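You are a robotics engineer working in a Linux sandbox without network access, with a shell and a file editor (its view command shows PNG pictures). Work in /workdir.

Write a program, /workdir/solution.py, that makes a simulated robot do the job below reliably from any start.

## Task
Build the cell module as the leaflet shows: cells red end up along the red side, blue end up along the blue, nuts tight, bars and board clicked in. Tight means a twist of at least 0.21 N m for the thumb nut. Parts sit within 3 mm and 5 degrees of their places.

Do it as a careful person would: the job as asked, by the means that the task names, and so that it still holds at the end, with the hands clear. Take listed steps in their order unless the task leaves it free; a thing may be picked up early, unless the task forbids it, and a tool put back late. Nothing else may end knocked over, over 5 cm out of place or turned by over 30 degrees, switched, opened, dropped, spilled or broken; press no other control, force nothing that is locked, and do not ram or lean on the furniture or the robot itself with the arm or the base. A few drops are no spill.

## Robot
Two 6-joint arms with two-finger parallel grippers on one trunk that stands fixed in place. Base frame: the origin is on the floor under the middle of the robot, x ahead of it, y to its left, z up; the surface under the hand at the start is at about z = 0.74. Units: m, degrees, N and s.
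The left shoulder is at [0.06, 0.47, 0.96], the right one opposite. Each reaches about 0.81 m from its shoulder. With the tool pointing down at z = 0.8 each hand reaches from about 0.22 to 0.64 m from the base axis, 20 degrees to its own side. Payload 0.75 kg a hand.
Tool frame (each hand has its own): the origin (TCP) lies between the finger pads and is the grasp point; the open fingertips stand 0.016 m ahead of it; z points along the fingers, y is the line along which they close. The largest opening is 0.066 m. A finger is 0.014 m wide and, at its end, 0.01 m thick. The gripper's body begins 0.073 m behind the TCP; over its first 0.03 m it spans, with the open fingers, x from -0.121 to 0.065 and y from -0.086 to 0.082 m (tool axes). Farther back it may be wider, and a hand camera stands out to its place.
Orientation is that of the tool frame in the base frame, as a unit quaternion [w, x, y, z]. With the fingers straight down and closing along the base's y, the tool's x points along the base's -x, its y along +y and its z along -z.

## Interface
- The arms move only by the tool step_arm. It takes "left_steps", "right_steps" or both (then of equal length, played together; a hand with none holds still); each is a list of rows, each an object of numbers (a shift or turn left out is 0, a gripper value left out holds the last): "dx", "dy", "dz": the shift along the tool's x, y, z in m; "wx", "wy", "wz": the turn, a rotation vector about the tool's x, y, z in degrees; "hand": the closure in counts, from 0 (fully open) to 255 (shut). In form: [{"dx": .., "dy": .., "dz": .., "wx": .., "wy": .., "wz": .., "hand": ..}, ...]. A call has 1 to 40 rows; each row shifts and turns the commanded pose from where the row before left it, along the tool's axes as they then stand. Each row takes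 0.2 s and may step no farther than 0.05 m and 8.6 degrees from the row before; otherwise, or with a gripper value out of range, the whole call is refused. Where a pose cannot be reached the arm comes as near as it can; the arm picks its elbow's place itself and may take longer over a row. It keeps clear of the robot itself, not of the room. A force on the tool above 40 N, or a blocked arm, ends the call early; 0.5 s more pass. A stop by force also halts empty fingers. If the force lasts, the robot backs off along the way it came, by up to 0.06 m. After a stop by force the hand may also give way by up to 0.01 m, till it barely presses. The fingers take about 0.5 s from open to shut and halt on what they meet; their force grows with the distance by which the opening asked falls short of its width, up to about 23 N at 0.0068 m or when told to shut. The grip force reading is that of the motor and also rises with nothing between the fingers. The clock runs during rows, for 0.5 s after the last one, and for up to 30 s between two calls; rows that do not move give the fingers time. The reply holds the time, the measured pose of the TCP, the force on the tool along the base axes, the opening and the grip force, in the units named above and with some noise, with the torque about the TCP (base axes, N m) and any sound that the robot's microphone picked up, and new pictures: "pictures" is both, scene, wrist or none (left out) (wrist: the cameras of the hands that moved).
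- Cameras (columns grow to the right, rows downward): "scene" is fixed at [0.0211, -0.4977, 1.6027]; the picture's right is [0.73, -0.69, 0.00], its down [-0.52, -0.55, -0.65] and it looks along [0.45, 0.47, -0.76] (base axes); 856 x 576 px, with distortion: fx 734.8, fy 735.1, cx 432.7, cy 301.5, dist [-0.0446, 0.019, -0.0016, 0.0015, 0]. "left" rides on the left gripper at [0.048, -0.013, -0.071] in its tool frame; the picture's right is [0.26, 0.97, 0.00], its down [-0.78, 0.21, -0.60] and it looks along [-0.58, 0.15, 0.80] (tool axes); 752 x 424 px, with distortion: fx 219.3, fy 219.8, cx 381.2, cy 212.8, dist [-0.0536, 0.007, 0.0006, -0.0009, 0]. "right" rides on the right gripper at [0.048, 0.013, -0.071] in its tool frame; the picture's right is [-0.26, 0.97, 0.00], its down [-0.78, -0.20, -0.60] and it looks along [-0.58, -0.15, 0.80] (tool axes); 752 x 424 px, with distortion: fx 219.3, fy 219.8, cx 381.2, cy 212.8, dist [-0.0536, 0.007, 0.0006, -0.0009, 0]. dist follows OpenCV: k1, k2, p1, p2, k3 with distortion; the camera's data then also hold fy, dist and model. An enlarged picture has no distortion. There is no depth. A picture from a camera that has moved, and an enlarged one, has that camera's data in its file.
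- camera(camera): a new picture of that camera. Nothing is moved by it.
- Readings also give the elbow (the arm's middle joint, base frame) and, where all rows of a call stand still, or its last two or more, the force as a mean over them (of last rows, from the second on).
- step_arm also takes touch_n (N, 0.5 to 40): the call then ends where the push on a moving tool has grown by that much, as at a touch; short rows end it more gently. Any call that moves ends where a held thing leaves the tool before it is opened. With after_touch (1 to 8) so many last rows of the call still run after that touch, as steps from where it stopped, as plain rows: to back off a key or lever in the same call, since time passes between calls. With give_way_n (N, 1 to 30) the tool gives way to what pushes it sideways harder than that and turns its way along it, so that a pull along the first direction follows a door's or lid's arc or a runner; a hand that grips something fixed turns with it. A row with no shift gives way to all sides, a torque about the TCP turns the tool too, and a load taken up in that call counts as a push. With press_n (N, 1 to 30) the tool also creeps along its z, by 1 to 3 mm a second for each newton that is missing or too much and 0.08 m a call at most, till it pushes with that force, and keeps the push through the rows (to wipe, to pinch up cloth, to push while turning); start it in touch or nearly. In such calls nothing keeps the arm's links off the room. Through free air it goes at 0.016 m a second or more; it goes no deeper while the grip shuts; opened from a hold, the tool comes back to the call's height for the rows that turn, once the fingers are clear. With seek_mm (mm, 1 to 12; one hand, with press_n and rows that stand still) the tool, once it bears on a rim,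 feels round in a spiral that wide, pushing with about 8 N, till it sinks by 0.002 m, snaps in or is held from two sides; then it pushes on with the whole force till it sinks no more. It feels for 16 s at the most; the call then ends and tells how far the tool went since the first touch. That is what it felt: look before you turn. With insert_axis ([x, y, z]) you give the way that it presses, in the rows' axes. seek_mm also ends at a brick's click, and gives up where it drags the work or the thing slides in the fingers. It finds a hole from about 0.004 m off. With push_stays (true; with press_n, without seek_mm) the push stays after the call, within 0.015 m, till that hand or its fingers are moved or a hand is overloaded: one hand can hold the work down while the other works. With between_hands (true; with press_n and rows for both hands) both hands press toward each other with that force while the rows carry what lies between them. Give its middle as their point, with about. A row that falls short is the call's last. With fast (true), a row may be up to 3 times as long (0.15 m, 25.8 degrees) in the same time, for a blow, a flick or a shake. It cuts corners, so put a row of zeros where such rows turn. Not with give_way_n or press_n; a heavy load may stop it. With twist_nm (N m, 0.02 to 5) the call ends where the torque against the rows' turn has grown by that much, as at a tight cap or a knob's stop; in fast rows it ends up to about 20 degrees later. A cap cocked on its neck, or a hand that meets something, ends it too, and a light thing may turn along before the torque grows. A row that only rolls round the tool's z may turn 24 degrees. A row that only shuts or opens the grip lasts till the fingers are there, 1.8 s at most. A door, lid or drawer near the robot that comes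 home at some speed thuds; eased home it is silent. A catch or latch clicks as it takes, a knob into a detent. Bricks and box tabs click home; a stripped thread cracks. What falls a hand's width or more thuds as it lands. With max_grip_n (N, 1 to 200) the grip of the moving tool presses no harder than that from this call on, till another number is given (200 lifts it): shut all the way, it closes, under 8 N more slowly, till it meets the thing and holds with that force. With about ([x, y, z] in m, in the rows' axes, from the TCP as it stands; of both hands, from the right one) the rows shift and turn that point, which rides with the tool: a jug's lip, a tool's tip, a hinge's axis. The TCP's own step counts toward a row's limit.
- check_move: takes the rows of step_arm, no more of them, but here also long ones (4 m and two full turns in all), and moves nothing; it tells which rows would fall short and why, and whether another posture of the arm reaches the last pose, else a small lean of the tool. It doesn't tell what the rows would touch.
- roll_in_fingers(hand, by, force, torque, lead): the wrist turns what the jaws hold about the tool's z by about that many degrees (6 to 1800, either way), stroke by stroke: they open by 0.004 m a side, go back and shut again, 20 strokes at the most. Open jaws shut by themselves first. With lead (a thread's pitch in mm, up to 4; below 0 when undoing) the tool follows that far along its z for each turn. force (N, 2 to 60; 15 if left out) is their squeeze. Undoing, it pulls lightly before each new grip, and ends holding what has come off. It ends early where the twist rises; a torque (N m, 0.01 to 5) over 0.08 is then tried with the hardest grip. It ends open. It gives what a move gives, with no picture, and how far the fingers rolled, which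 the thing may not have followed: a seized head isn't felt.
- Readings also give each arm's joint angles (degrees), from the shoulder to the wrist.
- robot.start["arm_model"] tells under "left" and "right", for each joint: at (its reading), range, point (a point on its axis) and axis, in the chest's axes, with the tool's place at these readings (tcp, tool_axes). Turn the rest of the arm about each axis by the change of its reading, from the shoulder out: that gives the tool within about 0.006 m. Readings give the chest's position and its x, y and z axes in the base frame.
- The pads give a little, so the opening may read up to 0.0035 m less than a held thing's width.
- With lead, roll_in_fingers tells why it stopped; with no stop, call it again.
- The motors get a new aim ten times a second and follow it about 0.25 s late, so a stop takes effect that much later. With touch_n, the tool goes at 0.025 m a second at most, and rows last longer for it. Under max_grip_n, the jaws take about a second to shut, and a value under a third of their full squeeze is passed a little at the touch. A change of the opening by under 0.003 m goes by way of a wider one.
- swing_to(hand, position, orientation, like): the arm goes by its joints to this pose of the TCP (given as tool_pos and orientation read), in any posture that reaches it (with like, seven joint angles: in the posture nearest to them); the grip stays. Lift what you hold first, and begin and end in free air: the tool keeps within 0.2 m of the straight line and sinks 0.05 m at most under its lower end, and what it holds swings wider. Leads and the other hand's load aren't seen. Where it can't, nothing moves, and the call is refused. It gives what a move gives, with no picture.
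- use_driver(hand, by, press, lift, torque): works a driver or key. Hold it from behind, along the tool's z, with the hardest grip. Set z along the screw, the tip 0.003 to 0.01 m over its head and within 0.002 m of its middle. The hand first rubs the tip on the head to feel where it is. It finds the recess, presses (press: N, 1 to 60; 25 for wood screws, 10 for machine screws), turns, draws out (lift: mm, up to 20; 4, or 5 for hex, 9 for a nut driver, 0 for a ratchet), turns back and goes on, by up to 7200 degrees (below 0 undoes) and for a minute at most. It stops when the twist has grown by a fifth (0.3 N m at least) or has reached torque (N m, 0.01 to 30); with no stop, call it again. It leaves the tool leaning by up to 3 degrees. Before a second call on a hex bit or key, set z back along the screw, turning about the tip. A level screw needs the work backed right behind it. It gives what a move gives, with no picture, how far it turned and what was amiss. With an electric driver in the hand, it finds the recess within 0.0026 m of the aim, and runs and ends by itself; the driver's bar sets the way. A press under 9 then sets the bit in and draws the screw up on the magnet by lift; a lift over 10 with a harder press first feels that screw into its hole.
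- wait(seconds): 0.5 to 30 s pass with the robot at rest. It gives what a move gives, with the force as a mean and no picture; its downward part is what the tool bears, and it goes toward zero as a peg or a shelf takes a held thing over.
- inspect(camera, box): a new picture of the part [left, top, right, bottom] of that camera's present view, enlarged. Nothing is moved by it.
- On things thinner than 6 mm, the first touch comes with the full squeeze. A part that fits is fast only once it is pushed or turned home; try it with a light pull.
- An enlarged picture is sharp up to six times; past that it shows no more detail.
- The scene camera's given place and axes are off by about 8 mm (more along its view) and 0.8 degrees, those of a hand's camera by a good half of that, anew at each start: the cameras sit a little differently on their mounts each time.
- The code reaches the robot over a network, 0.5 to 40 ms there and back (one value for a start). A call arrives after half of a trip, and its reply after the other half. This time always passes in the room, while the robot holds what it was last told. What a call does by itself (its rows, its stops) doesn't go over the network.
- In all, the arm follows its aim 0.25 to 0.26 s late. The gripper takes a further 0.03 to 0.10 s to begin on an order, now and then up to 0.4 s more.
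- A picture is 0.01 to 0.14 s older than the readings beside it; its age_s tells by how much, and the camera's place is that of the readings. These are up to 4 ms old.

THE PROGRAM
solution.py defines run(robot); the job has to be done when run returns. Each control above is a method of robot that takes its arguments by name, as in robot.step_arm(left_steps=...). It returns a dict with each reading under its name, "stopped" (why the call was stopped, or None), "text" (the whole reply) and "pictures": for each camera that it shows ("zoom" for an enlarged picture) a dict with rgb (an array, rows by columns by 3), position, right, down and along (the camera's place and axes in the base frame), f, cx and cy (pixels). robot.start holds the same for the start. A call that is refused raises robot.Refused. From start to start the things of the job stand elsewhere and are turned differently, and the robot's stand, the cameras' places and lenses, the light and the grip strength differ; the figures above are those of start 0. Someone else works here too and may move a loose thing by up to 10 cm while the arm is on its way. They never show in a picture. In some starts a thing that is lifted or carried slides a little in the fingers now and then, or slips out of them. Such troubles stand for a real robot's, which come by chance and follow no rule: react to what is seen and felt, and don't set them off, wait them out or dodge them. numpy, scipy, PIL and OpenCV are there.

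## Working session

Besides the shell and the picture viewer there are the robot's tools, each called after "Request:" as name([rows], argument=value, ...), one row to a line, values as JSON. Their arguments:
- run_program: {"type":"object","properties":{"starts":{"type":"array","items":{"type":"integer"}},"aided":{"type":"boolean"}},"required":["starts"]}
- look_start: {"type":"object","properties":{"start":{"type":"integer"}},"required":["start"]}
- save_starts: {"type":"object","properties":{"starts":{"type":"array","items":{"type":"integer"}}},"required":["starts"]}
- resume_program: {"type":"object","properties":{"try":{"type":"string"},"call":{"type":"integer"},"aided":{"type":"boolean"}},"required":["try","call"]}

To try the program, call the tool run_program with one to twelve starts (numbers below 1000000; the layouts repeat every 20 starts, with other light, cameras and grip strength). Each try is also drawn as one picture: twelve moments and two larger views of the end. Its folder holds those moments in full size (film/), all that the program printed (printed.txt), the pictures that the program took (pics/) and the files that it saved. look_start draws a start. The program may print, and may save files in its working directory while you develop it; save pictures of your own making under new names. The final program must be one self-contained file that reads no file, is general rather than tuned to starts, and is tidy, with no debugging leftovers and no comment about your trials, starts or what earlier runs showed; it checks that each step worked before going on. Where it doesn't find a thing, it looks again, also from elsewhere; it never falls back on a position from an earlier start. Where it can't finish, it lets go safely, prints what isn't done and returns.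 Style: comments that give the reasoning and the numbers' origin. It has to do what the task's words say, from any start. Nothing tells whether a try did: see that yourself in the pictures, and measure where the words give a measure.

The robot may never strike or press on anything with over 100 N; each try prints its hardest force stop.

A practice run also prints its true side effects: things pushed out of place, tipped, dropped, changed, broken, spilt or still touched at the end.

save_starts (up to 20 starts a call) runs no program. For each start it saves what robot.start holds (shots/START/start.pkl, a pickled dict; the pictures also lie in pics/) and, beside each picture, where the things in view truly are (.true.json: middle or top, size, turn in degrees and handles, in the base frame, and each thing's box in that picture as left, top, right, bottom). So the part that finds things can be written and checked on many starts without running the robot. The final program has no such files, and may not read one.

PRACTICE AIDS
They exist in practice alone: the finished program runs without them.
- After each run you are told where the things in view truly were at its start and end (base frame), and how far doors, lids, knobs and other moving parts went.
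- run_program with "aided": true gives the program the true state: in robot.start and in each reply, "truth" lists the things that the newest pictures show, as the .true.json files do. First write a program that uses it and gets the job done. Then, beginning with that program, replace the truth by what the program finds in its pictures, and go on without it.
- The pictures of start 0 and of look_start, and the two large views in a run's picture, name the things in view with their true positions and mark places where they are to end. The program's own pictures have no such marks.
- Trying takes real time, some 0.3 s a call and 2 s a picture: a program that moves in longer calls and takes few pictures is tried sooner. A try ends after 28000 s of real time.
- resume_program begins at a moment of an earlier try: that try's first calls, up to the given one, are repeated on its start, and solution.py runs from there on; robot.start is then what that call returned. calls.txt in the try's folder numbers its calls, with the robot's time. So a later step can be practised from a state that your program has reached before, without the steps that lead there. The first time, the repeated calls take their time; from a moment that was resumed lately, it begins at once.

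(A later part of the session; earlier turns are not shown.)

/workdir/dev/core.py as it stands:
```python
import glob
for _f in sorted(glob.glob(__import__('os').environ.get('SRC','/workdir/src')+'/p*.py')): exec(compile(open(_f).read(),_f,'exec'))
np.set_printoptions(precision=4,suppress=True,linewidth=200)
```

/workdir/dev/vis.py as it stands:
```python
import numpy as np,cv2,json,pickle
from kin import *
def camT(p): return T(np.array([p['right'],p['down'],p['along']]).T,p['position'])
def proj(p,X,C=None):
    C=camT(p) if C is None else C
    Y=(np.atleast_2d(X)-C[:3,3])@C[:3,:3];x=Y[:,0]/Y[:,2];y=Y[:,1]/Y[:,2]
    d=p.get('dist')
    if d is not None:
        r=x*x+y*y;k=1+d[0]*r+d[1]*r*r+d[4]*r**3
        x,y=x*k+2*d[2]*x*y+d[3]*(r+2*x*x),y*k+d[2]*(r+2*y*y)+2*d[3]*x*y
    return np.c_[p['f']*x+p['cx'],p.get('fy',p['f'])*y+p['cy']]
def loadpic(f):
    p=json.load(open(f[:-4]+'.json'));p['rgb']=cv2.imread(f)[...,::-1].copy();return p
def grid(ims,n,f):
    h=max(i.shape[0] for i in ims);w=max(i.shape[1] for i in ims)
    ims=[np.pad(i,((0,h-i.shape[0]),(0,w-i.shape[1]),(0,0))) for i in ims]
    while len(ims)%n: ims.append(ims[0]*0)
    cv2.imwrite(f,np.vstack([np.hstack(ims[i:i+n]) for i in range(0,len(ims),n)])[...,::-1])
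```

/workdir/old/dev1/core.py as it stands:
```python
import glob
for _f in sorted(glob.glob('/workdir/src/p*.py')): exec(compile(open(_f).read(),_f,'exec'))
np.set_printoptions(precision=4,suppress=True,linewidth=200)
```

```bash
cd /workdir; cat src/p5_map.py
```

```text
# ---------------------------------------------------------------- the map

class Body:
    """Anything that the map places: a pose in its parent's frame, with slots for that pose's error."""

    def __init__(self, parent, local):
        self.parent, self.local, self.slots = parent, local, None

    @property
    def pose(self):
        return self.local if self.parent is None else self.parent.pose @ self.local

    def correct(self, error):
        self.local = nudged(self.local, error)

    def leverage(self):
        """The nudge of this body for an error in each slot of the map."""
        rows, axes = np.zeros((6, Map.SLOTS)), EYE
        if self.parent is not None:
            above = self.parent.pose
            rows, axes = carry(self.pose[:3, 3] - above[:3, 3]) @ self.parent.leverage(), above[:3, :3]
        rows[:, self.slots] = both(axes)
        return rows


class Chain(Body):
    """An arm. Its tool is not where the motors say: each joint is off by a fixed angle and by one
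    that grows with the load on it, and the shoulder stands a little shifted and tilted."""

    # The task gives 2 to 6 degrees for the sum of them at the tool.
    DOUBT = spread(*[1.3 * DEG] * 3, *[2.5 * DEG] * 3, *[6 * MM] * 3, *[0.7 * DEG] * 2, 0.02, 0.02, 0.1, 0.1)

    def __init__(self, shoulder):
        super().__init__(None, np.eye(4))
        self.shoulder, self.errors, self.q = shoulder, np.zeros(15), np.zeros(6)

    def foot(self):
        return pose(turn([*self.errors[9:11], 0]), self.shoulder + self.errors[6:9])

    @staticmethod
    def load(q):
        """The lever of the hand's weight about the four joints that can bear it."""
        links = frames(q)
        return jacobian(links, apply(links[5], (-0.015, 0, 0)))[2, 1:5]

    def offsets(self, q):
        return self.errors[:6] + np.r_[0, self.errors[11:] * self.load(q), 0]

    def tool_at(self, q):
        return self.foot() @ frames(q + self.offsets(q))[-1]

    def angles_for(self, tool):
        q = angles(inv(self.foot()) @ tool)
        return None if np.isnan(q).any() else q - self.offsets(q - self.errors[:6])

    def place(self, q):
        self.q, self.local = q, self.tool_at(q)

    def correct(self, error):
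        self.errors = self.errors + error
        self.place(self.q)

    def leverage(self):
        foot, point = self.foot(), self.local[:3, 3]
        joints = jacobian([foot @ m for m in frames(self.q + self.offsets(self.q))], point)
        rows = np.zeros((6, Map.SLOTS))
        rows[:, self.slots] = np.c_[joints, carry(point - foot[:3, 3])[:, :5], joints[:, 1:5] * self.load(self.q)]
        return rows


class Part(Body, Solid):
    def __init__(self, kind, where):
        super().__init__(None, where)
        self.kind, self.sightings = kind, 0

    @property
    def shape(self):
        return shape_of(self.kind, self.pose)

    @property
    def base(self):
        """A seated top hides the holder, and stands in for it."""
        return self.parent if self.kind == "top" and isinstance(self.parent, Part) else self

    def snapshot(self):
        return Solid(self.shape, self.pose)


def flat_doubt(sideways, turned):
    """The doubt of a part that rests on something level."""
    return spread(sideways, sideways, 0.2 * MM, 0.1 * DEG, 0.1 * DEG, turned)


# The doubt of a first guess at a part in one of its rests, and at one that may lie at any slant.
LEVEL, SLANTED = flat_doubt(5 * MM, 4 * DEG), spread(5 * MM, 5 * MM, 8 * MM, *[10 * DEG] * 3)
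# How far two pictures of one part disagree on its place, since the arm has moved in between.
BETWEEN_VIEWS = spread(*[1.2 * MM] * 3, *[0.5 * DEG] * 3)
UNSEEN, GONE, DOUBTFUL, THERE = range(4)


@functools.cache
def ways_to_lie(kind):
    """The rests of a kind, and after them slants some 22 degrees apart, for a part that leans on something."""
    ways, around = list(RESTS[kind]), 2 * np.pi if kind == "top" else np.pi
    for tilt in np.linspace(0, np.pi, 9):
        count = 1 if kind in ROUND else int(np.sin(tilt) * around / (22 * DEG)) + 1
        for side in np.arange(count) * around / count:
            rest = pose(rx(tilt) @ rz(side))
            solid = Solid(shape_of(kind, rest), shift(z=-apply(rest, SHAPES[kind].points)[:, 2].min()) @ rest)
            seen = Swatches(solid, [], solid.middle + 0.4 * UP, 40)
            colour = max((colour for _, colour, _ in RESTS[kind]), key=list(seen.colours).count)
            points = apply(inv(solid.pose), seen.points[seen.colours == colour]) / MM
            if len(points):
                ways.append((solid.pose, colour, points[norm(points - points.mean(0), axis=1).argmin()]))
    return ways


class Map:
    """One Kalman filter over both arms' errors, the cameras' mounts and the poses of all parts,
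    so that every picture both calibrates the arm and places the parts that it shows."""

    SLOTS = 240
    AREA = np.array([[0.2, -0.64], [0.84, 0.64]])

    def __init__(self):
        self.doubt = np.zeros((self.SLOTS, self.SLOTS))
        self.bodies, self.suspects, self.templates, self.verdicts = [], [], {}, {}
        # The kinds of which a part has been dropped or can't be found, and may lie anyhow.
        self.tumbled = set()

    def add(self, body, doubt):
        taken = [slot for b in self.bodies for slot in b.slots]
        body.slots = np.setdiff1d(np.arange(self.SLOTS), taken)[:len(doubt)]
        self.bodies.append(body)
        self.loosen(body, doubt, keep=0)
        return body

    def remove(self, body):
        self.bodies.remove(body)

    def loosen(self, body, doubt, keep=1.0):
        self.doubt[body.slots] *= keep
        self.doubt[:, body.slots] *= keep
        self.doubt[np.ix_(body.slots, body.slots)] += doubt

    def attach(self, part, parent, local, doubt):
        part.parent, part.local = parent, local
        self.loosen(part, doubt, keep=0)

    def parts(self, kind=None):
        found = [b for b in self.bodies if isinstance(b, Part) and kind in (None, b.kind) and b not in self.suspects]
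        return sorted(found, key=lambda part: list(SHAPES).index(part.kind))

    def solids(self, but=()):
        return [part.snapshot() for part in self.parts() if part not in but]

    def between(self, body, camera):
        """Leverage on the pose of a body as a camera sees it."""
        return body.leverage() - carry(body.pose[:3, 3] - camera.pose[:3, 3]) @ camera.leverage()

    def surprise(self, rows, information, evidence):
        """The square of how many spreads the map would have to move for this evidence."""
        doubt = rows @ self.doubt @ rows.T
        pull = np.linalg.solve(np.eye(len(rows)) + information @ doubt, evidence)
        return pull @ doubt @ pull

    def absorb(self, rows, information, evidence):
        cross = self.doubt @ rows.T
        gain = cross @ inv(np.eye(len(rows)) + information @ rows @ cross)
        error = gain @ evidence
        self.doubt -= gain @ information @ cross.T
        self.doubt = (self.doubt + self.doubt.T) / 2
        for body in self.bodies:
            body.correct(error[body.slots])

    def locate(self, view, part, new=False, strict=False):
        """Fit one part to the picture and learn from it, if enough of its edges and colours agree.
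        Says whether it is THERE, GONE, DOUBTFUL or, with too little of it in view, UNSEEN."""
        solid, rows = part.snapshot(), self.between(part, view.camera)
        others = view.backdrop or self.solids(but=[part])
        if view.scale(solid.middle) > 1.4 / MM:
            solid.shape = CLOSE_UPS.get(part.kind, part.shape)
        marks = apply(solid.pose, solid.shape.points[solid.shape.tints != HIDDEN][::3])
        screens = [p for p in self.parts() if p is not part and p.kind not in HOUSINGS]
        clear = first_hits(screens, view.eye, unit(marks - view.eye))[0] > norm(marks - view.eye, axis=1)
        shown = (view.sees(marks) & clear).mean()
        if shown < (0.15 if not new else 0.6 if solid.shape.radius > 0.08 else 0.75):
            return UNSEEN
        doubt = rows @ self.doubt @ rows.T + spread(*[0.5 * MM] * 3, *[0.3 * DEG] * 3)
        outline, information, evidence = self.best_fit(view, part, solid.shape, doubt, others)
        if len(outline.points) < FEWEST_EDGES:
            return UNSEEN
        solid = outline.solid
        if new and any(p.distance(solid.middle[None])[0] < 4 * MM for p in screens):
            return UNSEEN
        agreement, merit = outline.agreement(), Swatches(solid, others, view.eye, 30).merit(view)
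        self.report(view, part, outline, agreement, shown, merit)
        strict = strict or new or self.uncertainty(view, part) > 0.012
        # A cell is often first seen among others, which spoils its colours; other parts lie on bare table.
        needed = 0.68 if new and part.kind != "cell" else 0.55 if strict else 0.35
        # Held up in the air, the strip mirrors the room, so its edges alone have to tell.
        if view.backdrop and part.kind == "strip" and agreement > 0.75:
            needed = 0
        if agreement + max(merit - 0.75, 0) < (0.75 if strict else 0.6) or merit < needed:
            return UNSEEN if shown < 0.5 else GONE if agreement < 0.35 and merit < 0.4 else DOUBTFUL
        # The shapes are right to about 0.15 mm, which limits how well their size tells their distance.
        ray = solid.middle - view.eye
        blur = spread(*[0.1 * MM] * 3, *[0.15 * MM / solid.shape.radius] * 3)
        blur[:3, :3] += np.outer(ray, ray) * (0.2 * MM / solid.shape.radius) ** 2
        softer = inv(np.eye(6) + information @ blur)
        information, evidence = softer @ information, softer @ evidence
        # A first guess at a part's place, or a place that it has left, says nothing about the arm;
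        # nor does the leaflet, whose print and lean are known only roughly.
        if part.kind == "leaflet":
            self.loosen(part, flat_doubt(0.01, 3 * DEG), keep=0)
            rows = part.leverage()
        elif part.base.parent is None and (new or self.surprise(rows, information, evidence) > 25):
            self.loosen(part.base, flat_doubt(0.02, 10 * DEG))
        self.absorb(rows, information, evidence)
        view.pose, part.sightings = view.camera.pose, part.sightings + 1
        return THERE

    @staticmethod
    def best_fit(view, part, shape, doubt, others):
        """A long part's long edges fit anywhere along it, and a row of like features fits one place along;
        so where the first fit leaves doubt, shifts along the part are tried as well."""
        best = outline, _, _ = fit(view, Solid(shape, part.pose), doubt, others)
        if part.kind not in LONG or part.base.parent is not None or outline.agreement() < 0.3:
            return best
        slips = [s * PITCHES[part.kind] for s in SIDES if part.kind in PITCHES and outline.agreement() < 0.95]
        if outline.crosswise.sum() > 5 and outline.agreement(outline.crosswise) < 0.4:
            slips += [s * slip * MM for slip in range(5, 31, 5) for s in SIDES]
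        needed = outline.agreement() + (0.05 if part.kind in PITCHES else 0.12)
        for along in map(shift, slips):
            rival, information, evidence = fit(view, Solid(shape, part.pose @ along), doubt + flat_doubt(2 * MM, 0),
                                               others, guess=outline.solid.pose @ along)
            if (len(rival.points) > 0.7 * len(outline.points) and rival.agreement() > needed
                    and rival.crosswise.sum() > 5 and rival.agreement(rival.crosswise) > 0.6):
                best = rival, information, evidence + information @ gap(part.pose @ along, part.pose)
                needed = rival.agreement()
                Map.report_slide(part, along, outline, rival)  # dev
        return best

    def seek(self, view, part, slide):
        """Look for a member of the module up to about twice slide from where the map has it, and
        take the rest of the module along. Returns whether it was found."""
        base, basis = part.base, root(flat_doubt(slide, 5 * slide))
        home, x = base.local, align(view, part.snapshot(), basis, self.solids(but=[part]))
        base.local = nudged(part.pose, basis @ x) @ inv(part.pose) @ home
        self.loosen(base, flat_doubt(9 * MM, 3 * DEG))
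        found = self.locate(view, part) == THERE
        if not found:
            base.local = home
        return found

    def bare(self, view, solid):
        """Whether the picture shows nothing but table where a solid would stand, and 10 mm round it."""
        steps = np.arange(-0.1, 0.1, 3 * MM)
        points = np.stack(np.meshgrid(solid.middle[0] + steps, solid.middle[1] + steps, TABLE), -1).reshape(-1, 3)
        points = points[solid.distance(points) < 0.01]
        hidden = first_hits(self.solids(), view.eye, unit(points - view.eye))[0] < np.inf
        points = points[view.sees(points) & ~hidden]
        share = (view.rate(points, WOOD, 2) > 0.25).mean() if len(points) else 1
        self.report_bare(share, len(points))
        return share > 0.75

    def report_bare(self, *args):
        pass

    def report(self, *args):
        pass

    def uncertainty(self, view, part):
        rows = self.between(part, view.camera)[:2]
        return np.sqrt(np.trace(rows @ self.doubt @ rows.T))

    def template(self, kind, way, towards):
        """Swatches of a resting part, for the nearest of a few directions from which it may be seen."""
        key = (kind, way, *towards)
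        if key not in self.templates:
            rest = ways_to_lie(kind)[way][0]
            solid = Solid(shape_of(kind, rest), rest)
            eye = solid.middle + 0.4 * rz(towards[0] * 30 * DEG) @ ry(towards[1] * 15 * DEG) @ UP
            # A cell may stand in the rack, and the board in its stand, which hide their feet.
            housed = way == 0 and kind in ("cell", "board")
            cover = [Solid(COLLAR, shift())] if housed else []
            self.templates[key] = Swatches(solid, cover, eye, 36 if kind == "rack" else 16, ground=not housed)
        return self.templates[key]

    def guesses(self, view, kind, way=0, near=None):
        """Scores and poses, the best first, at which the picture has the colours of a part that the map lacks."""
        rest, colour, key = ways_to_lie(kind)[way]
        key, slanted = apply(rest, np.array(key) * MM), way >= len(RESTS[kind])
        upright = kind in ROUND and abs(rest[2, 2]) > 0.99
        step = (8 if kind == "rack" else 2 if upright else 4) * MM
        spots = np.stack(np.meshgrid(*(np.arange(a, b, step) for a, b in self.AREA.T), TABLE + key[2]), -1)
        spots = spots[view.sees(spots) & (near is None or norm((spots - near)[..., :2], axis=-1) < 0.07)]
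        if slanted:
            spots = np.concatenate([spots, self.piled(spots)])
        blur = min(step, 3 * MM) * 0.8 * view.f / (view.eye[2] - TABLE)
        spots = spots[view.rate(spots, colour, blur) > 0.45]
        depth, behind = first_hits(self.solids(), view.eye, unit(spots - view.eye))
        spots = spots[(depth > norm(spots - view.eye, axis=1) + 4 * MM) & (behind != colour) & (behind != HIDDEN)]
        to = unit(view.eye - spots)
        bins = np.rint(np.c_[np.arctan2(to[:, 1], to[:, 0]) / (30 * DEG), np.arccos(to[:, 2]) / (15 * DEG)])
        found = []
        for azimuth, slant in np.unique(bins, axis=0):
            here = spots[(bins == (azimuth, slant)).all(1)]
            for yaw in np.arange(0, 360, 360 if upright else 12 if slanted else 6):
                swatches, axes = self.template(kind, way, (round(azimuth - yaw / 30) % 12, slant)), rz(yaw * DEG)
                if colour not in swatches.colours:
                    continue
                points = here[:, None] + (swatches.points - key) @ axes.T
                rates = view.rate(points, swatches.colours, blur)
                # A slanted part leans on another, so round it may be anything but its own colour.
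                if slanted:
                    rates = np.where(swatches.colours == WOOD, 1 - view.rate(points, colour, 1), rates)
                scores = swatches.score(rates)
                found += [(scores[i], pose(axes, here[i] - axes @ key) @ rest)
                          for i in np.argsort(-scores)[:400 if upright else 4] if scores[i] > 0.45]
        kept, known = [], [part for part in self.parts() if part.kind not in HOUSINGS]
        for score, where in sorted(found, key=first, reverse=True):
            middle = apply(where, SHAPES[kind].middle)
            if all(norm(middle - other) > 0.018 or where[:3, 2] @ axis < 0 for other, axis in kept):
                kept.append((middle, where[:3, 2]))
                where = where if slanted else self.raised(kind, where, view)
                if all(part.distance(apply(where, [SHAPES[kind].middle]))[0] > 4 * MM for part in known):
                    yield score, where

    def piled(self, spots):
        """Those of the spots that have a part under them, raised by its height there."""
        sky = np.array([0.5, 0, 50.0])
        rays = unit(spots - sky)
        depth = first_hits([p for p in self.parts() if p.kind != "leaflet"], sky, rays)[0]
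        under = depth < np.inf
        return spots[under] + np.outer(sky[2] + rays[under, 2] * depth[under] - TABLE, UP)

    def judge(self, views, kind, where, doubt):
        """Fit a guess to each picture in turn, and then to each again. Returns how well its edges and
        colours then agree on average (2 at best), and where it has got to."""
        others, scores, slanted = self.solids(), [], doubt is SLANTED
        for view in views * min(len(views), 2):
            solid = Solid(shape_of(kind, where), where)
            outline, information, evidence = fit(view, solid, doubt + BETWEEN_VIEWS, others)
            softer = inv(np.eye(6) + information @ BETWEEN_VIEWS)
            doubt = doubt @ inv(np.eye(6) + softer @ information @ doubt)
            where = nudged(where, doubt @ softer @ evidence)
            shown = len(outline.points) >= FEWEST_EDGES
            scores.append(outline.agreement() + Swatches(solid, others, view.eye, 30).merit(view) if shown else 1.1)
        sunk = max(TABLE - 4 * MM - apply(where, solid.shape.points)[:, 2].min(), 0)
        # A slant is freer to fit than a rest, and unlikely with nothing to lean on.
        handicap = slanted * (0.05 + 15 * clearance(Solid(solid.shape, where), others))
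        return np.mean(scores[-len(views):]) - 40 * sunk - handicap, where

    def best_guess(self, views, kind, near=None):
        """Score, pose and doubt of the likeliest way for a part to lie that may lie anyhow. Guesses are
        short-listed by their colours, then by their edges in one picture, and last by all the pictures."""
        rests, best = len(RESTS[kind]), (0, None, None)
        for ways, doubt in ((range(rests), LEVEL), (range(rests, len(ways_to_lie(kind))), SLANTED)):
            for view in views if best[0] < 1.8 else ():
                listed = [guess for way in ways for guess in itertools.islice(self.guesses(view, kind, way, near), 3)]
                for pictures, count in (([view], 20), ([view] + [v for v in views if v is not view], 3))[:len(views)]:
                    listed = sorted(listed, key=first, reverse=True)[:count]
                    listed = [self.judge(pictures, kind, where, doubt) for _, where in listed]
                best = max([best] + [(score, where, doubt) for score, where in listed], key=first)
                [Map.report_guess(*g, doubt is SLANTED) for g in listed]  # dev
        Map.report_ranked(kind, len(views))  # dev
        return best

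    def enter(self, view, kind, where, doubt):
        """Add a part that was placed through a camera, and so shares that camera's errors on the table."""
        part = self.add(Part(kind, where), doubt)
        part.score = 1
        ray = where[:3, 3] - view.eye
        onto = np.zeros((6, 6))
        onto[:3, :3], onto[5, 5] = EYE - np.outer(ray, UP) / ray[2], 1
        self.derive(part, onto @ carry(ray) @ view.camera.leverage(), doubt)
        return part

    def discover(self, view, kind, unsettled):
        """Add the parts of this kind that the picture shows as they are laid out, and that the map lacks."""
        failures = 0
        for _, where in self.guesses(view, kind):
            middle = apply(where, [SHAPES[kind].middle])
            if any(p.distance(middle)[0] < (0.04 if p in unsettled else 4 * MM) for p in self.parts(kind)
                   if kind not in HOUSINGS):
                continue
            new = [self.enter(view, kind, where, LEVEL)]
            if kind == "board" and self.lacks("stand"):
                new.append(self.add(Part("stand", shift(z=-6 * MM)), flat_doubt(MM, DEG)))
                new[1].parent = new[0]
            if self.locate(view, new[0], new=True) == THERE:
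                for stand in new[1:]:
                    self.rebase(stand, None)
            else:
                failures += 1
                for part in new:
                    self.remove(part)
            if failures == 5 or not self.lacks(kind):
                break

    def lacks(self, kind):
        return COUNTS[kind] - len(self.parts(kind))

    def rebase(self, part, parent):
        """Let a part ride with another parent, staying where it is and as well known as it is."""
        rows, where = part.leverage(), part.pose
        if parent is not None:
            rows = both(parent.pose[:3, :3].T) @ self.between(part, parent)
            where = inv(parent.pose) @ where
        part.parent, part.local = parent, where
        self.derive(part, rows, 0)

    def derive(self, part, rows, own):
        cross = rows @ self.doubt
        self.doubt[part.slots], self.doubt[:, part.slots] = cross, cross.T
        self.doubt[np.ix_(part.slots, part.slots)] = own + cross @ rows.T

    def raised(self, kind, where, view):
        """A cell that stands in the rack stands on its floor."""
        for rack in self.parts("rack") if kind == "cell" else ():
            if rack.distance(where[None, :3, 3])[0] < 2 * MM:
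                ray = apply(where, (0, 0, CELL_LENGTH)) - view.eye
                return shift(*ray * RACK_FLOOR / ray[2]) @ where
        return where

    def study(self, view):
        """Check the known parts against a picture, large and unlike ones first, drop the loose ones
        that are gone, and add new ones."""
        self.verdicts = verdicts = {}
        tried = {}
        for part in 2 * self.parts():
            unsure = self.uncertainty(view, part)
            # While the camera is unsure by a good part of the cells' spacing, one could pass for another.
            vague = unsure > 0.012 and part.kind in ("cell", "stand")
            if not (vague or verdicts.get(part) == THERE or unsure > 0.6 * tried.get(part, np.inf)):
                verdicts[part], tried[part] = self.locate(view, part), unsure
        known = self.parts()
        unsettled = [part for part in known if self.uncertainty(view, part) > 0.008]
        # A part that doesn't fit stands aside, so that it can be found anew if it was shifted or misread.
        self.suspects = [part for part in known if verdicts.get(part) in (GONE, DOUBTFUL) and part.parent is None
                         and not any(other.parent is part for other in known)
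                         and (part.kind not in ROUND or part not in unsettled)][:8]
        for kind in RESTS:
            if self.lacks(kind) and kind not in self.tumbled:
                self.discover(view, kind, unsettled)
            # The parts that are printed on the leaflet must not be taken for real ones.
            if kind == "leaflet" and self.lacks(kind):
                self.suspects = [part for part in self.suspects if part.kind != kind]
        new = [part for part in self.parts() if part not in known]
        while self.suspects:
            part = self.suspects.pop()
            replaced = any(p.kind == part.kind and norm(p.middle - part.middle) < 0.02 for p in new)
            if replaced or self.lacks(part.kind) < 0 or verdicts[part] == GONE and part not in unsettled:
                self.remove(part)
```

```bash
cd /workdir; cat dev/W dev/L dev/S dev/drops.py dev/harness.py; cat dev/oo.py
```

```text
#!/bin/bash
# W RUN START FROM TO [width]
awk -v a=$3 -v b=$4 '{ if ($2 ~ /^t=/) n=$1; else if (match($1,/#[0-9]+/)) n=substr($1,RSTART+1)+0; if (n>=a && n<=b && $1!="CHECKPOINT") print }' /workdir/runs/$1_start$2/log.txt | cut -c1-${5:-170}
#!/bin/bash
cat /workdir/runs/$1_start$2/log.txt | grep -v CHECKP | awk '{ if ($3 ~ /^-?[0-9]/ && NF==4) printf "%s:%.2f ", $3,$4; else print }' | cut -c1-${3:-1200}
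#!/bin/bash
# summary of a run: troubles, sounds, end
for d in /workdir/runs/$1_start*; do echo "== $(basename $d)"; grep -E "TROUBLE|STOPPED|END|Error|searched|pop|crack|thud|drawn" $d/log.txt | cut -c1-${2:-150} | head -${3:-14}; done
"""dev-only: drop parts on purpose to exercise the recovery"""
from harness import *
import harness
NAMES={'cell':'round cell','strip':'cooling strip','top':'white top holder','nut':'thumb nut','red bar':'red collector bar','blue bar':'blue collector bar','board':'green monitor board'}
class Cap(Exception): pass
def drops(robot,resume=None,cells=3,screw=None,kinds=NAMES,again=False,cap=2400):
    start=int(re.search(r'start(\d+)',os.getcwd()).group(1));rng=np.random.default_rng(start)
    inject=[None];said=[None]
    class R:
        start=robot.start;Refused=robot.Refused
        def __getattr__(s,name):
            def g(**k):
                if name=='step_arm' and inject[0]:
                    rows=[dict(r) for r in k[inject[0][0]]];rows[max(len(rows)-3,0)]['hand']=inject[0][1]
                    k[inject[0][0]]=rows+[{},{},{'hand':255},{},{},{}];inject[0]=None
                r=getattr(robot,name)(**k)
                if r.get('clock',0)>cap: raise Cap()
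                if name=='inspect' and r.get('truth') and JOB[0]:
                    T=r['truth']['things'] if isinstance(r['truth'],dict) else r['truth']
                    t=['%s%s t%s y%s'%(x['name'].split()[-1],x['centre'],x['tilt'],x['yaw']) for x in T for kind in JOB[0].world.tumbled
                       if x['name']==NAMES.get(kind) and (kind!='cell' or 5<x['tilt']<175)]
                    if t and t!=said[0]: log('   TRUTH',*t);said[0]=t
                return r
            return g
    job=begin(R(),resume)
    seats=[s for st in job.steps.values() for s in st];C=[s for s in seats if s.kind=='cell']
    due=[s for s in seats if s.kind!='cell' and s.kind in kinds]+[C[i] for i in rng.choice(8,cells,replace=False)]
    if resume and not again: due=[]
    now=[None];_take=Job.take
    def take(self,arm,part,*a):
        _take(self,arm,part,*a)
        if now[0] in due:
            due.remove(now[0]);h=rng.choice([.002,.08,.11,.14,.15]);log('DROP',part.kind,h,part.middle)
            inject[0]=(arm.side+'_steps',counts(arm.grasp.width+.005));arm.descend(arm.tool.pose,h,0,pace=.02)
    Job.take=take
    _fill=Job.fill
    def fill(self,seat): now[0]=seat;_fill(self,seat)
    Job.fill=fill
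    if screw is None: screw=start%4==0
    try:
        if not resume: job.persist(job.survey)
        for seat in seats:
            if seat.part: continue
            try:
                (job.click_in if seat.kind in CLICKING else job.fill)(seat);log('SEATED',seat.kind)
                if screw and seat is job.steps['nuts'][1] and job.steps['nuts'][0].part: job.fasten(*job.steps['nuts'])
            except Trouble as t:
                log('SKIP',seat.kind,t);print('skip',seat.kind);job.persist(job.put_away)
                if seat.kind=='top': break
                if seat.kind!='cell' and seat.kind!='nut': job.world.tumbled.discard(seat.kind)
        job.persist(job.put_away)
    except Cap: log('SKIP cap')
    except Exception: log(traceback.format_exc());print('CRASH')
    log('END',job.snaps(),'cpu %.0f'%time.process_time())
"""dev-only: logging robot, overlays, checkpoints"""
import sys,time,pickle,os,traceback,re
sys.path.insert(0,'/workdir/dev')
os.environ['OMP_NUM_THREADS']=os.environ['OPENBLAS_NUM_THREADS']='1'
import core
from core import *
LOG=None
def fmt(x):
    if isinstance(x,np.ndarray) and x.shape==(6,): return '[%.1f %.1f %.1f|%.1f %.1f %.1f]'%tuple(x*[1e3,1e3,1e3,57.3,57.3,57.3])
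    if isinstance(x,np.ndarray) and x.shape==(3,): return '(%.1f %.1f %.1f)'%tuple(x*1e3)
    if isinstance(x,float): return '%.4g'%x
    if isinstance(x,str) and 'clock' in x: return short(x)
    return str(x)
def short(t): return ' / '.join(l for l in t.split('\n') if l.strip() and not re.match(r'(left_|right_|chest|clock|(left|right) joints allow)',l))[:400]
def log(*a): print(*map(fmt,a),file=LOG,flush=True)
class Spy:
    def __init__(s,r,n=0): s.r=r;s.start=r.start;s.Refused=r.Refused;s.n=n;s.clock=0
    def __getattr__(s,name):
        f=getattr(s.r,name)
        def g(**k):
            s.n+=1;r=f(**k);s.clock=r.get('clock',s.clock)
            if name=='inspect' and 'heard' in r['text']: log('  !#%d'%s.n,'inspect',re.findall('heard.*',r['text']))
            if name not in('inspect',):
                side=k.get('hand') or ('left' if 'left_steps' in k else 'right')
                o={a:b for a,b in k.items() if not a.endswith('_steps') and a not in('position','orientation','like','insert_axis','hand')}
                t=short(r['text'])
                print('  #%d t=%.0f'%(s.n,s.clock),name,side[0],len(k.get(side+'_steps',[])),o or '',r[side+'_tool_pos'],'F',r[side+'_ft_force'],'w',r[side+'_grip_width'],t,file=CALLS,flush=True)
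                if 'heard' in t or r['stopped']: log('  !#%d'%s.n,t)
            return r
        return g
M=[];R=[]
def marks(o):
    if not len(o.points) or not hasattr(o,'weights'): return np.zeros((0,3))
    m=o.misses()[0];return np.c_[o.view.project(apply(o.solid.pose,o.points)),np.where(o.weights>0,np.where(abs(m)<1.5,0,1),2)]
def report(self,view,part,o,ag,shown,me):
    new=getattr(part,'score',0)
    if part is not None: part.score=0
    if not new or ag>.7: M.append(marks(o))
    if part is not None and (new and ag>.7 or not new and (ag<.7 or me<.5 or part.parent is not None and not isinstance(part.parent,Part))): R.append('%s%s=%.2f/%.2f/%.1f'%('+'*bool(new),part.kind,ag,me,shown))
Map.report=report
Map.report_slide=lambda p,b,o,r:log("   SLIDE#%d"%SPY[0].n,p.kind,b[0,3]*1e3,"%.2f->%.2f"%(o.agreement(),r.agreement()),len(o.points),len(r.points))
G=[]
def tilt_yaw(w): return 't%.0f y%.0f'%(np.degrees(np.arccos(np.clip(w[2,2],-1,1))),np.degrees(yaw_of(w)))
Map.report_guess=lambda *a:G.append(a)
def report_ranked(kind,n):
    if G: log("   ranked#%d"%SPY[0].n,kind,'x%d'%n,*['%.2f%s'%(g[0],'RS'[g[2]])+fmt(apply(g[1],SHAPES[kind].middle))+tilt_yaw(g[1]) for g in sorted(G,key=first,reverse=True)[:4 if n>1 else 2]])
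    G.clear()
Map.report_ranked=report_ranked
Map.report_bare=lambda s,*a:log("   bare",*a)
_study=Map.study;SPY=[None]
def show(view):
    im=view.rgb.copy();im[view.free==0]=im[view.free==0]//4*3+(20,0,0)
    for m in M:
        for x,y,c in m: cv2.circle(im,(int(x*16),int(y*16)),11,[(0,255,0),(255,255,0),(255,0,255)][int(c)],-1,cv2.LINE_AA,4)
    cv2.putText(im,str(SPY[0].n),(5,20),0,.7,(0,255,255),2)
    cv2.imwrite('o%04d.jpg'%SPY[0].n,im[...,::-1],[1,88])
def study(self,view,*a,**k):
    before=self.parts();r=_study(self,view,*a,**k);show(view)
    gone=[p.kind for p in before if p not in self.parts()]
    if R or gone: log('   look#%d'%SPY[0].n,list(self.verdicts.values()).count(THERE),*R,('GONE',gone) if gone else '')
    M.clear();R.clear();return r
def jshow(self,view): show(view);log('   look#%d'%SPY[0].n,*R);M.clear();R.clear()
Job.show=jshow
_view_of=Limb.view_of;JOB=[None]
def view_of(self,picture):
    if JOB[0]: dump((JOB[0],self.side,picture),'s%04d.pkl'%SPY[0].n)
    return _view_of(self,picture)
Limb.view_of=view_of
Map.study=study
Job.note=lambda self,*a:log('%d t=%.0f'%(SPY[0].n,SPY[0].clock),*a)
def step_note(self,goal):
    m=getattr(JOB[0],'misfit',None)
    if m: print('      goal %.1f'%(goal*1e3),fmt(m()),file=CALLS,flush=True)
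Arm.step_note=step_note
class P(pickle.Pickler):
    def persistent_id(s,o):
        if isinstance(o,Spy): return 'robot'
        if isinstance(o,Shape): return ('shape',[k for k in SHAPES if SHAPES[k] is o][0])
        if isinstance(o,Grasp): return ('grasp',o.kind,grasps(o.kind).index(o))
class U(pickle.Unpickler):
    def persistent_load(s,i): return SPY[0] if i=='robot' else SHAPES[i[1]] if i[0]=='shape' else grasps(i[1])[i[2]]
def dump(o,f):
    job=JOB[0];job.misfit=None;t=job.world.templates;job.world.templates={}
    for a in job.arms: a.reply={k:v for k,v in a.reply.items() if k!='pictures'}
    P(open(f,'wb')).dump(o);job.world.templates=t
def checkpoint(job): dump(job,'ck%04d.pkl'%SPY[0].n);log('CHECKPOINT',SPY[0].n)
Job.mark=lambda self:checkpoint(self)
def whole(robot,resume=None):
    job=begin(robot,resume)
    if resume: Job.survey=lambda self:None
    for stage in (job.build,functools.partial(job.persist,job.put_away)):
        try: stage()
        except Trouble as t: log('STOPPED',t);print('Stopped',t)
        except Exception: log(traceback.format_exc());print('CRASH')
    log('END',job.to_do,job.snaps(),'cpu %.0f'%time.process_time());print('left',job.to_do)
def begin(robot,resume=None):
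    global LOG,CALLS
    LOG=open('log.txt','w');CALLS=open('spy.txt','w');SPY[0]=Spy(robot)
    if resume:
        SPY[0].n=int(re.search(r'ck(\d+)',resume).group(1));JOB[0]=U(open('/workdir/runs/'+resume,'rb')).load()
    else: JOB[0]=Job(SPY[0])
    return JOB[0]
_load=U.load
def load(s):
    o=_load(s);job=o[0] if isinstance(o,tuple) else o
    job.world.__dict__.setdefault('tumbled',set())
    for b in job.world.bodies: b.__dict__.setdefault('sightings',3)
    return o
U.load=load
"""oo.py run start:n start:n ... -> v/a.png"""
import sys,cv2,numpy as np,glob
from vis import grid
ims=[]
for a in sys.argv[2:]:
    st,n=a.split(':');d=f'/workdir/runs/{sys.argv[1]}_start{st}';have=np.array([int(f[-8:-4]) for f in glob.glob(d+'/o*.jpg')])
    ims.append(cv2.imread(f'{d}/o{have[np.abs(have-int(n)).argmin()]:04d}.jpg')[...,::-1])
grid(ims,2,'/workdir/v/a.png')
```

```bash
cd /workdir; dev/W 026 102 985 1200 190 | grep -v ranked | head -50; echo; dev/W 026 112 880 1100 190 | grep -v ranked| head -40
```

```text
   look#986 5 red bar=0.11/0.98/0.9 blue bar=0.97/0.99/0.7 
   look#988 4 red bar=0.16/1.00/0.8 blue bar=0.73/1.01/0.7 
989 t=1548 above [0.3 -0.3 7.8|-0.1 -0.2 -0.0]
  !#993 heard: snap
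993 t=1551 sunk [-0.6 0.4 0.1|0.0 0.1 0.1] 1
   look#997 5 red bar=0.11/0.98/0.8 
997 t=1555 left [-0.2 0.1 0.0|-0.5 -0.3 -0.0] verdict 3 2
SEATED blue bar
997 t=1555 fetch board right 8 cost 1.733 (571.2 -160.6 763.6)
1006 t=1568 took board [0.7 0.6 0.1|0.1 0.0 0.0] 0.0388
   look#1008 2 board=0.80/0.97/0.5 
DROP board 0.11 (571.0 -161.3 792.7)
1009 t=1574 TROUBLE the board slipped out of the right hand
   TRUTH board[0.568, -0.16, 0.764] t0 y-81.0
   look#1013 7 nut=0.70/1.01/0.7 nut=0.47/0.31/0.5 
   look#1016 6 nut=0.69/1.01/0.8 
1022 t=1589 recognised board 1.884
1022 t=1589 searched []
1022 t=1589 clear board inf (571.6 -160.4 763.2)
1022 t=1589 shove board right -0.9613 (571.6 -160.4 763.2) (593.0 -142.1 779.9) (-73.5 -61.7 0.0)
   look#1025 3 +board=1.00/0.98/1.0 
   TRUTH board[0.515, -0.188, 0.764] t15 y-90.0
   look#1032 6 stand=0.00/0.41/1.0 nut=0.57/0.26/1.0 
   look#1034 7 stand=0.00/0.40/1.0 ('GONE', ['stand'])
   look#1046 3 red bar=0.65/0.76/0.6 
   look#1058 3 cell=0.58/0.92/0.2 
   look#1094 3 cell=0.68/0.42/0.1 
1113 t=1916 searched ['board', 'stand']
1113 t=1916 TROUBLE no board is to be seen
   look#1119 5 red bar=0.45/0.97/0.9 
   look#1133 3 red bar=0.64/0.72/0.5 
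   look#1183 1 leaflet=0.61/0.75/0.8 
1189 t=2153 searched ['board', 'stand']
1189 t=2153 TROUBLE no board is to be seen

880 t=1478 left [-0.4 0.4 0.2|0.3 -0.5 -0.3] verdict 3 2
SEATED blue bar
880 t=1478 fetch board right 0 cost 1.688 (550.8 -156.3 763.8)
889 t=1494 took board [0.2 0.4 -2.8|-0.0 0.1 -0.1] 0.0387
   look#891 2 board=0.75/0.92/0.5 
DROP board 0.11 (550.8 -156.6 788.9)
892 t=1499 TROUBLE the board slipped out of the right hand
   TRUTH board[0.547, -0.15, 0.764] t15 y-105.0
   look#899 3 nut=0.62/0.99/0.3 
905 t=1524 recognised board 1.878
905 t=1524 searched []
905 t=1524 clear board inf (547.7 -154.2 763.6)
905 t=1524 shove board right -0.9613 (547.7 -154.2 763.6) (577.6 -143.0 770.6) (-90.2 -32.8 0.0)
   TRUTH board[0.48, -0.157, 0.764] t15 y-110.0
   look#915 3 stand=0.00/0.41/1.0 
   look#917 3 stand=0.00/0.39/1.0 ('GONE', ['stand'])
   look#926 5 blue bar=0.54/0.90/0.5 
   look#928 5 cell=0.00/0.99/0.2 
   look#949 4 blue bar=0.50/0.90/0.6 
   look#976 1 leaflet=0.67/0.86/0.9 
   look#986 4 leaflet=0.70/0.70/0.3 
   look#989 2 cell=0.11/0.18/0.4 
   look#1002 2 leaflet=0.69/0.78/0.6 
1005 t=1848 searched ['board', 'stand']
1005 t=1848 TROUBLE no board is to be seen
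   look#1031 4 leaflet=0.65/0.96/0.2 blue bar=0.47/0.91/0.5 
   look#1069 2 cell=0.26/0.20/0.4 
   look#1078 5 blue bar=0.53/0.92/0.6 
   look#1088 1 leaflet=0.69/0.85/0.8 
1094 t=2138 searched ['board', 'stand']
1094 t=2138 TROUBLE no board is to be seen
```

```bash
cd /workdir; cat src/p8_plan.py; dev/W 026 102 1009 1024 230
```

```text
# ---------------------------------------------------------------- choosing how to hold a part

# The pads press hardest midway between the TCP and the fingertips.
PINCH = np.array([FINGER_X / 2, 0, 8 * MM])

FLIP = pose(rx(np.pi), (0, 0, CELL_LENGTH))
# From this far back the taker sees the whole of a part that it is offered.
STANDOFF = 0.07
# What a stop on the table adds to a route's cost.
DETOUR = 3


def hold(width, reach, closing=0, side=0, cost=0):
    """A way to hold a part, in mm and degrees: its width there, the point down to which the fingertips
    reach, the turn of the line of closing from the part's y, and the turn about the part's x from above
    to the side from which the hand comes."""
    return width * MM, pose(rx(side * DEG) @ rz(closing * DEG), np.multiply(reach, MM)), cost


# Fingers that close along a bar have its back under them when they press it in.
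BAR_HOLDS = [hold(12.8, (0, 0, 12.2), a, cost=1.5 * np.cos(a * DEG) ** 2) for a in range(0, 180, 30)]
# The later holds of each kind are for a part that has fallen over, and leave room for the other hand.
HOLDS = {
    "cell": [hold(21, (0, 0, 48)), hold(21, (0, 0, 22), side=180)],
    "strip": [hold(25, (0, 0, 22)), hold(25, (18, 0, 24), cost=6), hold(25, (36, 0, 22), cost=np.inf),
              hold(44, (12, 6, 22), side=90)],
    # Held across its ridge, the top hides the whole module from the camera.
    "top": [hold(13.6, (0, 0, 20), cost=3), hold(50, (0, 0, 16), 90)],
    "nut": [hold(30.4, (0, 0, 6.5)), hold(30.4, (0, 0, 16), side=180)],
    "red bar": BAR_HOLDS + [hold(10.4, (30, 5, 5.2), side=90)],
    "blue bar": BAR_HOLDS + [hold(10.4, (30, 5, 5.2), side=90)],
    "board": [hold(7.4, (0, 0, 18)), hold(40, (0, 0, 18), 90), hold(40, (0, 3, 8), 90, side=90)],
    # These hold nothing: the fingertips bear on a part from above to press it home.
    "bar's back": [hold(26, (0, 0, 10.3), a, cost=abs(a - 90) / 30) for a in (60, 90, 120)] + [hold(0, (0, 0, 30.6), cost=3)],
    "board's edge": [hold(14, (0, 0, 35.3), 90), hold(0, (0, 0, 35.3), cost=1)],
    "point": [hold(0, (0, 0, 0))],
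}


def alike(kind):
    """The turns about its upright axis that leave a part looking the same."""
    return [pose(rz(a * DEG)) for a in range(0, 360, {"top": 360, "cell": 10, "nut": 10, "point": 10}.get(kind, 180))]


@functools.cache
def hand_shape(opening_mm):
    """The gripper in boxes, from the task's figures and the finger wedges in the pictures."""
    x, half = FINGER_X / MM, opening_mm / 2
    rail, camera, mount = (-30, 34, -86, 86, -160, -73), (34, 68, -28, 28, -95, -62), (-125, -30, -36, 36, -160, -85)
    knuckles = (x - 22, x + 28, -half - 36, half + 36, -73, -28)
    boxes = [(BLACK, *box) for box in (rail, camera, mount, knuckles)]
    for s in SIDES:
        boxes += [(BLACK, x - 8.5, x + 7.5, s * half, s * (half + 10), -8, 16),
                  (BLACK, x - 14, x + 14, s * half, s * (half + 18), -28, -8)]
    return Shape(boxes)


def clearance(solid, obstacles, enough=0.015):
    """The least distance of a solid from the table and the obstacles, up to enough."""
    points = apply(solid.pose, solid.shape.points)
    least = enough
    for other in obstacles:
        near = points[norm(points - other.middle, axis=1) < other.shape.radius + least]
        if len(near) or norm(other.middle - solid.middle) < solid.shape.radius:
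            least = min(least, other.distance(near).min(initial=least),
                        solid.distance(apply(other.pose, other.shape.skin)).min())
        if least == 0:
            break
    return least


class Grasp:
    """The tool's pose in a part's frame for one hold, tilted about the line of closing to reach farther."""

    def __init__(self, kind, width, frame, cost, tilt):
        self.kind, self.width, self.tilt, self.axes = kind, width, tilt, frame[:3, :3]
        axes = frame[:3, :3] @ ry(-tilt * DEG) @ DOWN
        # The fingertip's lower corner, 8 mm ahead of the pinch and 7 mm beside it, sets the height.
        self.pinch = apply(frame, (8 * abs(np.cos(tilt * DEG)) + 7 * abs(np.sin(tilt * DEG))) * MM * UP)
        # A nut is held on the wrist's axis, about which it will be turned.
        self.local = pose(axes, self.pinch - axes @ (PINCH * (kind != "nut", 1, 1)))
        self.cost = min((tilt / (22 if tilt > 0 else 14)) ** 2, 6 + abs(tilt) / 50) + 0.5 * (tilt != 0)
        # A part held far from its middle may droop.
        self.cost += (frame[0, 3] / 0.014) ** 2
        # At its seat a part goes in best from straight above, and a nut in no other way.
        self.seating = np.inf if tilt and kind == "nut" else cost + (tilt / 20) ** 2

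    def skews(self):
        """Costs and turns by which the jaws may meet the part askew; they square it up as they shut."""
        yield 0, np.eye(4)
        leans = {"strip": (0, -10, 10), "board": (0,)}.get(self.kind, ())
        for yaw, lean in itertools.product((0, -7, 7, -14, 14, -21, 21), leans):
            if yaw or lean:
                about = pose(self.axes, self.pinch)
                askew = about @ pose(rz(yaw * DEG) @ rx(lean * DEG)) @ inv(about)
                yield 1 + (yaw / (13 if self.kind == "strip" else 5)) ** 2 + (lean / 5) ** 2, askew

    def opening(self, tool, where, picking):
        """How wide the jaws open to take the part, with more room if askew, or to let it go."""
        askew = 0 if self.kind in ROUND else norm(np.cross(tool[:3, 1], where[:3, :3] @ self.local[:3, 1]))
        return min(self.width + (13 * MM + 0.05 * askew if picking else 5.5 * MM), WIDEST)


@functools.cache
def grasps(kind):
    tilts = [0, 8, 16, 24, 32, 40, 46, 52, 58, -8, -16, -24, -32] + [74, 90, -90] * (kind in ROUND)
    return [Grasp(kind, width, frame @ pose(rz(half)), cost, tilt) for width, frame, cost in HOLDS[kind]
            for half in (0, np.pi)[:1 + (kind not in ROUND)] for tilt in tilts]


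@functools.cache
def approaches(kind, picking):
    """For each grasp of a kind, the tool's poses in the part's frame, with what each costs."""
    ways = [[(cost, same @ skew @ grasp.local) for same in alike(kind) for cost, skew in grasp.skews()
             if picking or not cost] for grasp in grasps(kind)]
    return np.array([[cost for cost, _ in row] for row in ways]), np.array([[m for _, m in row] for row in ways])


class Station:
    """A pose at which a part is taken or left, and how well each arm and grasp can do that there."""

    def __init__(self, kind, where, obstacles, rise=0.03, picking=False, seating=False):
        self.kind, self.where, self.obstacles, self.rise, self.picking = kind, where, obstacles, rise, picking
        self.extra, local = approaches(kind, picking)
        if seating:
            self.extra = self.extra + [[grasp.seating] for grasp in grasps(kind)]
        self.nominal, self.tools, self.strains, self.found = where @ local, {}, {}, {}

    def costs(self, arm):
        """The cost of each grasp and way, as far as the arm's joints go. A held part counts as it lies."""
        if arm not in self.strains:
            tools = self.tools[arm] = self.nominal.copy()
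            if arm.held and arm.held.kind == self.kind:
                tools[grasps(self.kind).index(arm.grasp)] @= inv(arm.held.local @ arm.grasp.local)
            down, strains = tools[..., 2, 2] < -0.5, np.full(self.extra.shape, np.inf)
            strains[down] = np.maximum(arm.strain(tools[down]), arm.strain(shift(z=self.rise) @ tools[down]))
            self.strains[arm] = self.extra + strains
        return self.strains[arm]

    def bounds(self, arm):
        """The least that each grasp can cost here, or what it does cost where that has been worked out."""
        return np.array([self.found.get((arm, grasp), [bound])[0]
                         for grasp, bound in zip(grasps(self.kind), self.costs(arm).min(1))])

    def best(self, arm, grasp):
        """Cost and tool pose of the best way with this grasp, with the room round the hand counted in."""
        if (arm, grasp) not in self.found:
            g, best = grasps(self.kind).index(grasp), (np.inf, None)
            for k in np.argsort(self.costs(arm)[g]):
                cost, tool = self.costs(arm)[g, k], self.tools[arm][g, k]
                if cost >= best[0]:
                    break
                hand = Solid(hand_shape(round(grasp.opening(tool, self.where, self.picking) / MM)), tool)
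                # The table's height is known better than the parts' places, so its room counts double.
                over = apply(tool, hand.shape.points)[:, 2].min() - TABLE
                room = min(clearance(hand, self.obstacles), 2 * over + 2 * MM)
                cost += 2 * (1 - room / 0.015) ** 2 + 8 * max(1 - room / (3 * MM), 0)
                if room > 0.5 * MM and cost < best[0]:
                    best = (cost, tool)
            self.found[arm, grasp] = best
        return self.found[arm, grasp]


def choices(arms, stations, only):
    """Each arm and grasp (or only one grasp) with the least that it can cost to serve all these stations."""
    return [(grasp.cost + bound, arm, grasp) for arm in arms
            for grasp, bound in zip(grasps(stations[0].kind), sum(station.bounds(arm) for station in stations))
            if only in (None, grasp)]


def least(arms, stations, only=None):
    return min(choice[0] for choice in choices(arms, stations, only))


def choose(arms, stations, only=None):
    """Cost, arm and grasp of the best way to serve all these stations with one grasp."""
    best = (np.inf, None, None)
    for bound, arm, grasp in sorted(choices(arms, stations, only), key=first):
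        if bound >= best[0]:
            break
        cost = grasp.cost + sum(station.best(arm, grasp)[0] for station in stations)
        if cost < best[0]:
            best = (cost, arm, grasp)
    return best


def best_stop(arms, before, spots, target, only):
    """Cost, arm, grasp and spot of the best way for these arms from the stations before to one of the
    spots, and for either arm from there to the target with a new grasp."""
    anyone, best = [arms[0], arms[0].other], (np.inf, None, None, None)
    listed = [(least(arms, [*before, spot], only) + least(anyone, [spot, target]), spot) for spot in spots]
    for bound, spot in sorted(listed, key=first)[:40]:
        if bound + DETOUR < best[0] - 1:
            cost, arm, grasp = choose(arms, [*before, spot], only)
            best = min(best, (cost + choose(anyone, [spot, target])[0] + DETOUR, arm, grasp, spot), key=first)
    return best


@functools.cache
def passes(giving, taking):
    """The taker's tool poses, in the giver's tool frame, in which both hands fit on one part."""
    giver = [Solid(hand_shape(round(giving.width / MM) + spare), np.eye(4)) for spare in (0, 8)]
    taker = hand_shape(round(taking.width / MM) + 12)
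    tools = [inv(giving.local) @ same @ taking.local for same in alike(giving.kind)[::1 + (giving.kind in ROUND)]]
    return [tool for tool in tools if norm(apply(tool, PINCH) - PINCH) > 0.02 or abs(tool[1, 1]) < 0.3
            if all(clearance(Solid(taker, tool @ shift(z=-back)), giver) > 3 * MM for back in (0, 0.03))]


def meeting(giver, grasp):
    """Cost, giver's tool pose and taker's pose relative to it for passing a part above the module:
    each hand comes from its own side, and the taker's camera looks down past the giver's fingers."""
    side, best = giver.outward, (np.inf, None, None)
    ways = np.array([hand_pose((0, 0, 0), -side * azimuth * DEG, tilt * DEG, roll * DEG)
                     for azimuth in range(50, 131, 20) for tilt in range(30, 121, 15) for roll in range(0, 360, 30)])
    gives = np.concatenate([shift(x, y * side, TABLE + z) @ ways
                            for x in (0.32, 0.38, 0.44) for y in (-0.03, 0.03, 0.09) for z in (0.28, 0.34)])
    giving = np.where(lowest(gives) > TABLE + 0.15, giver.strain(gives), np.inf)
    gives, giving = gives[giving < 2], giving[giving < 2]
    for way in passes(giver.grasp, grasp):
        takes = gives @ way
        costs = giving + np.maximum(giver.other.strain(takes), giver.other.strain(takes @ shift(z=-STANDOFF)))
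        costs += way[1, 0] ** 2 + 1 - takes[:, 2, 0]
        costs[(lowest(takes) < TABLE + 0.15) | (side * takes[:, 1, 2] < 0.3)] = np.inf
        best = min(best, (costs.min(), gives[costs.argmin()], way), key=first)
    return best
1009 t=1574 TROUBLE the board slipped out of the right hand
   TRUTH board[0.568, -0.16, 0.764] t0 y-81.0
   look#1013 7 nut=0.70/1.01/0.7 nut=0.47/0.31/0.5 
   ranked#1013 board x1 1.93R(570.4 -159.9 763.7)t0 y99 0.73R(584.1 -148.2 763.6)t0 y163
   look#1016 6 nut=0.69/1.01/0.8 
   ranked#1022 board x3 1.88S(571.6 -160.4 763.2)t177 y98 1.81S(571.3 -160.7 763.0)t178 y-82 1.80S(571.0 -160.7 763.7)t178 y98 1.63R(571.2 -160.8 763.6)t0 y-82
1022 t=1589 recognised board 1.884
1022 t=1589 searched []
1022 t=1589 clear board inf (571.6 -160.4 763.2)
1022 t=1589 shove board right -0.9613 (571.6 -160.4 763.2) (593.0 -142.1 779.9) (-73.5 -61.7 0.0)
```

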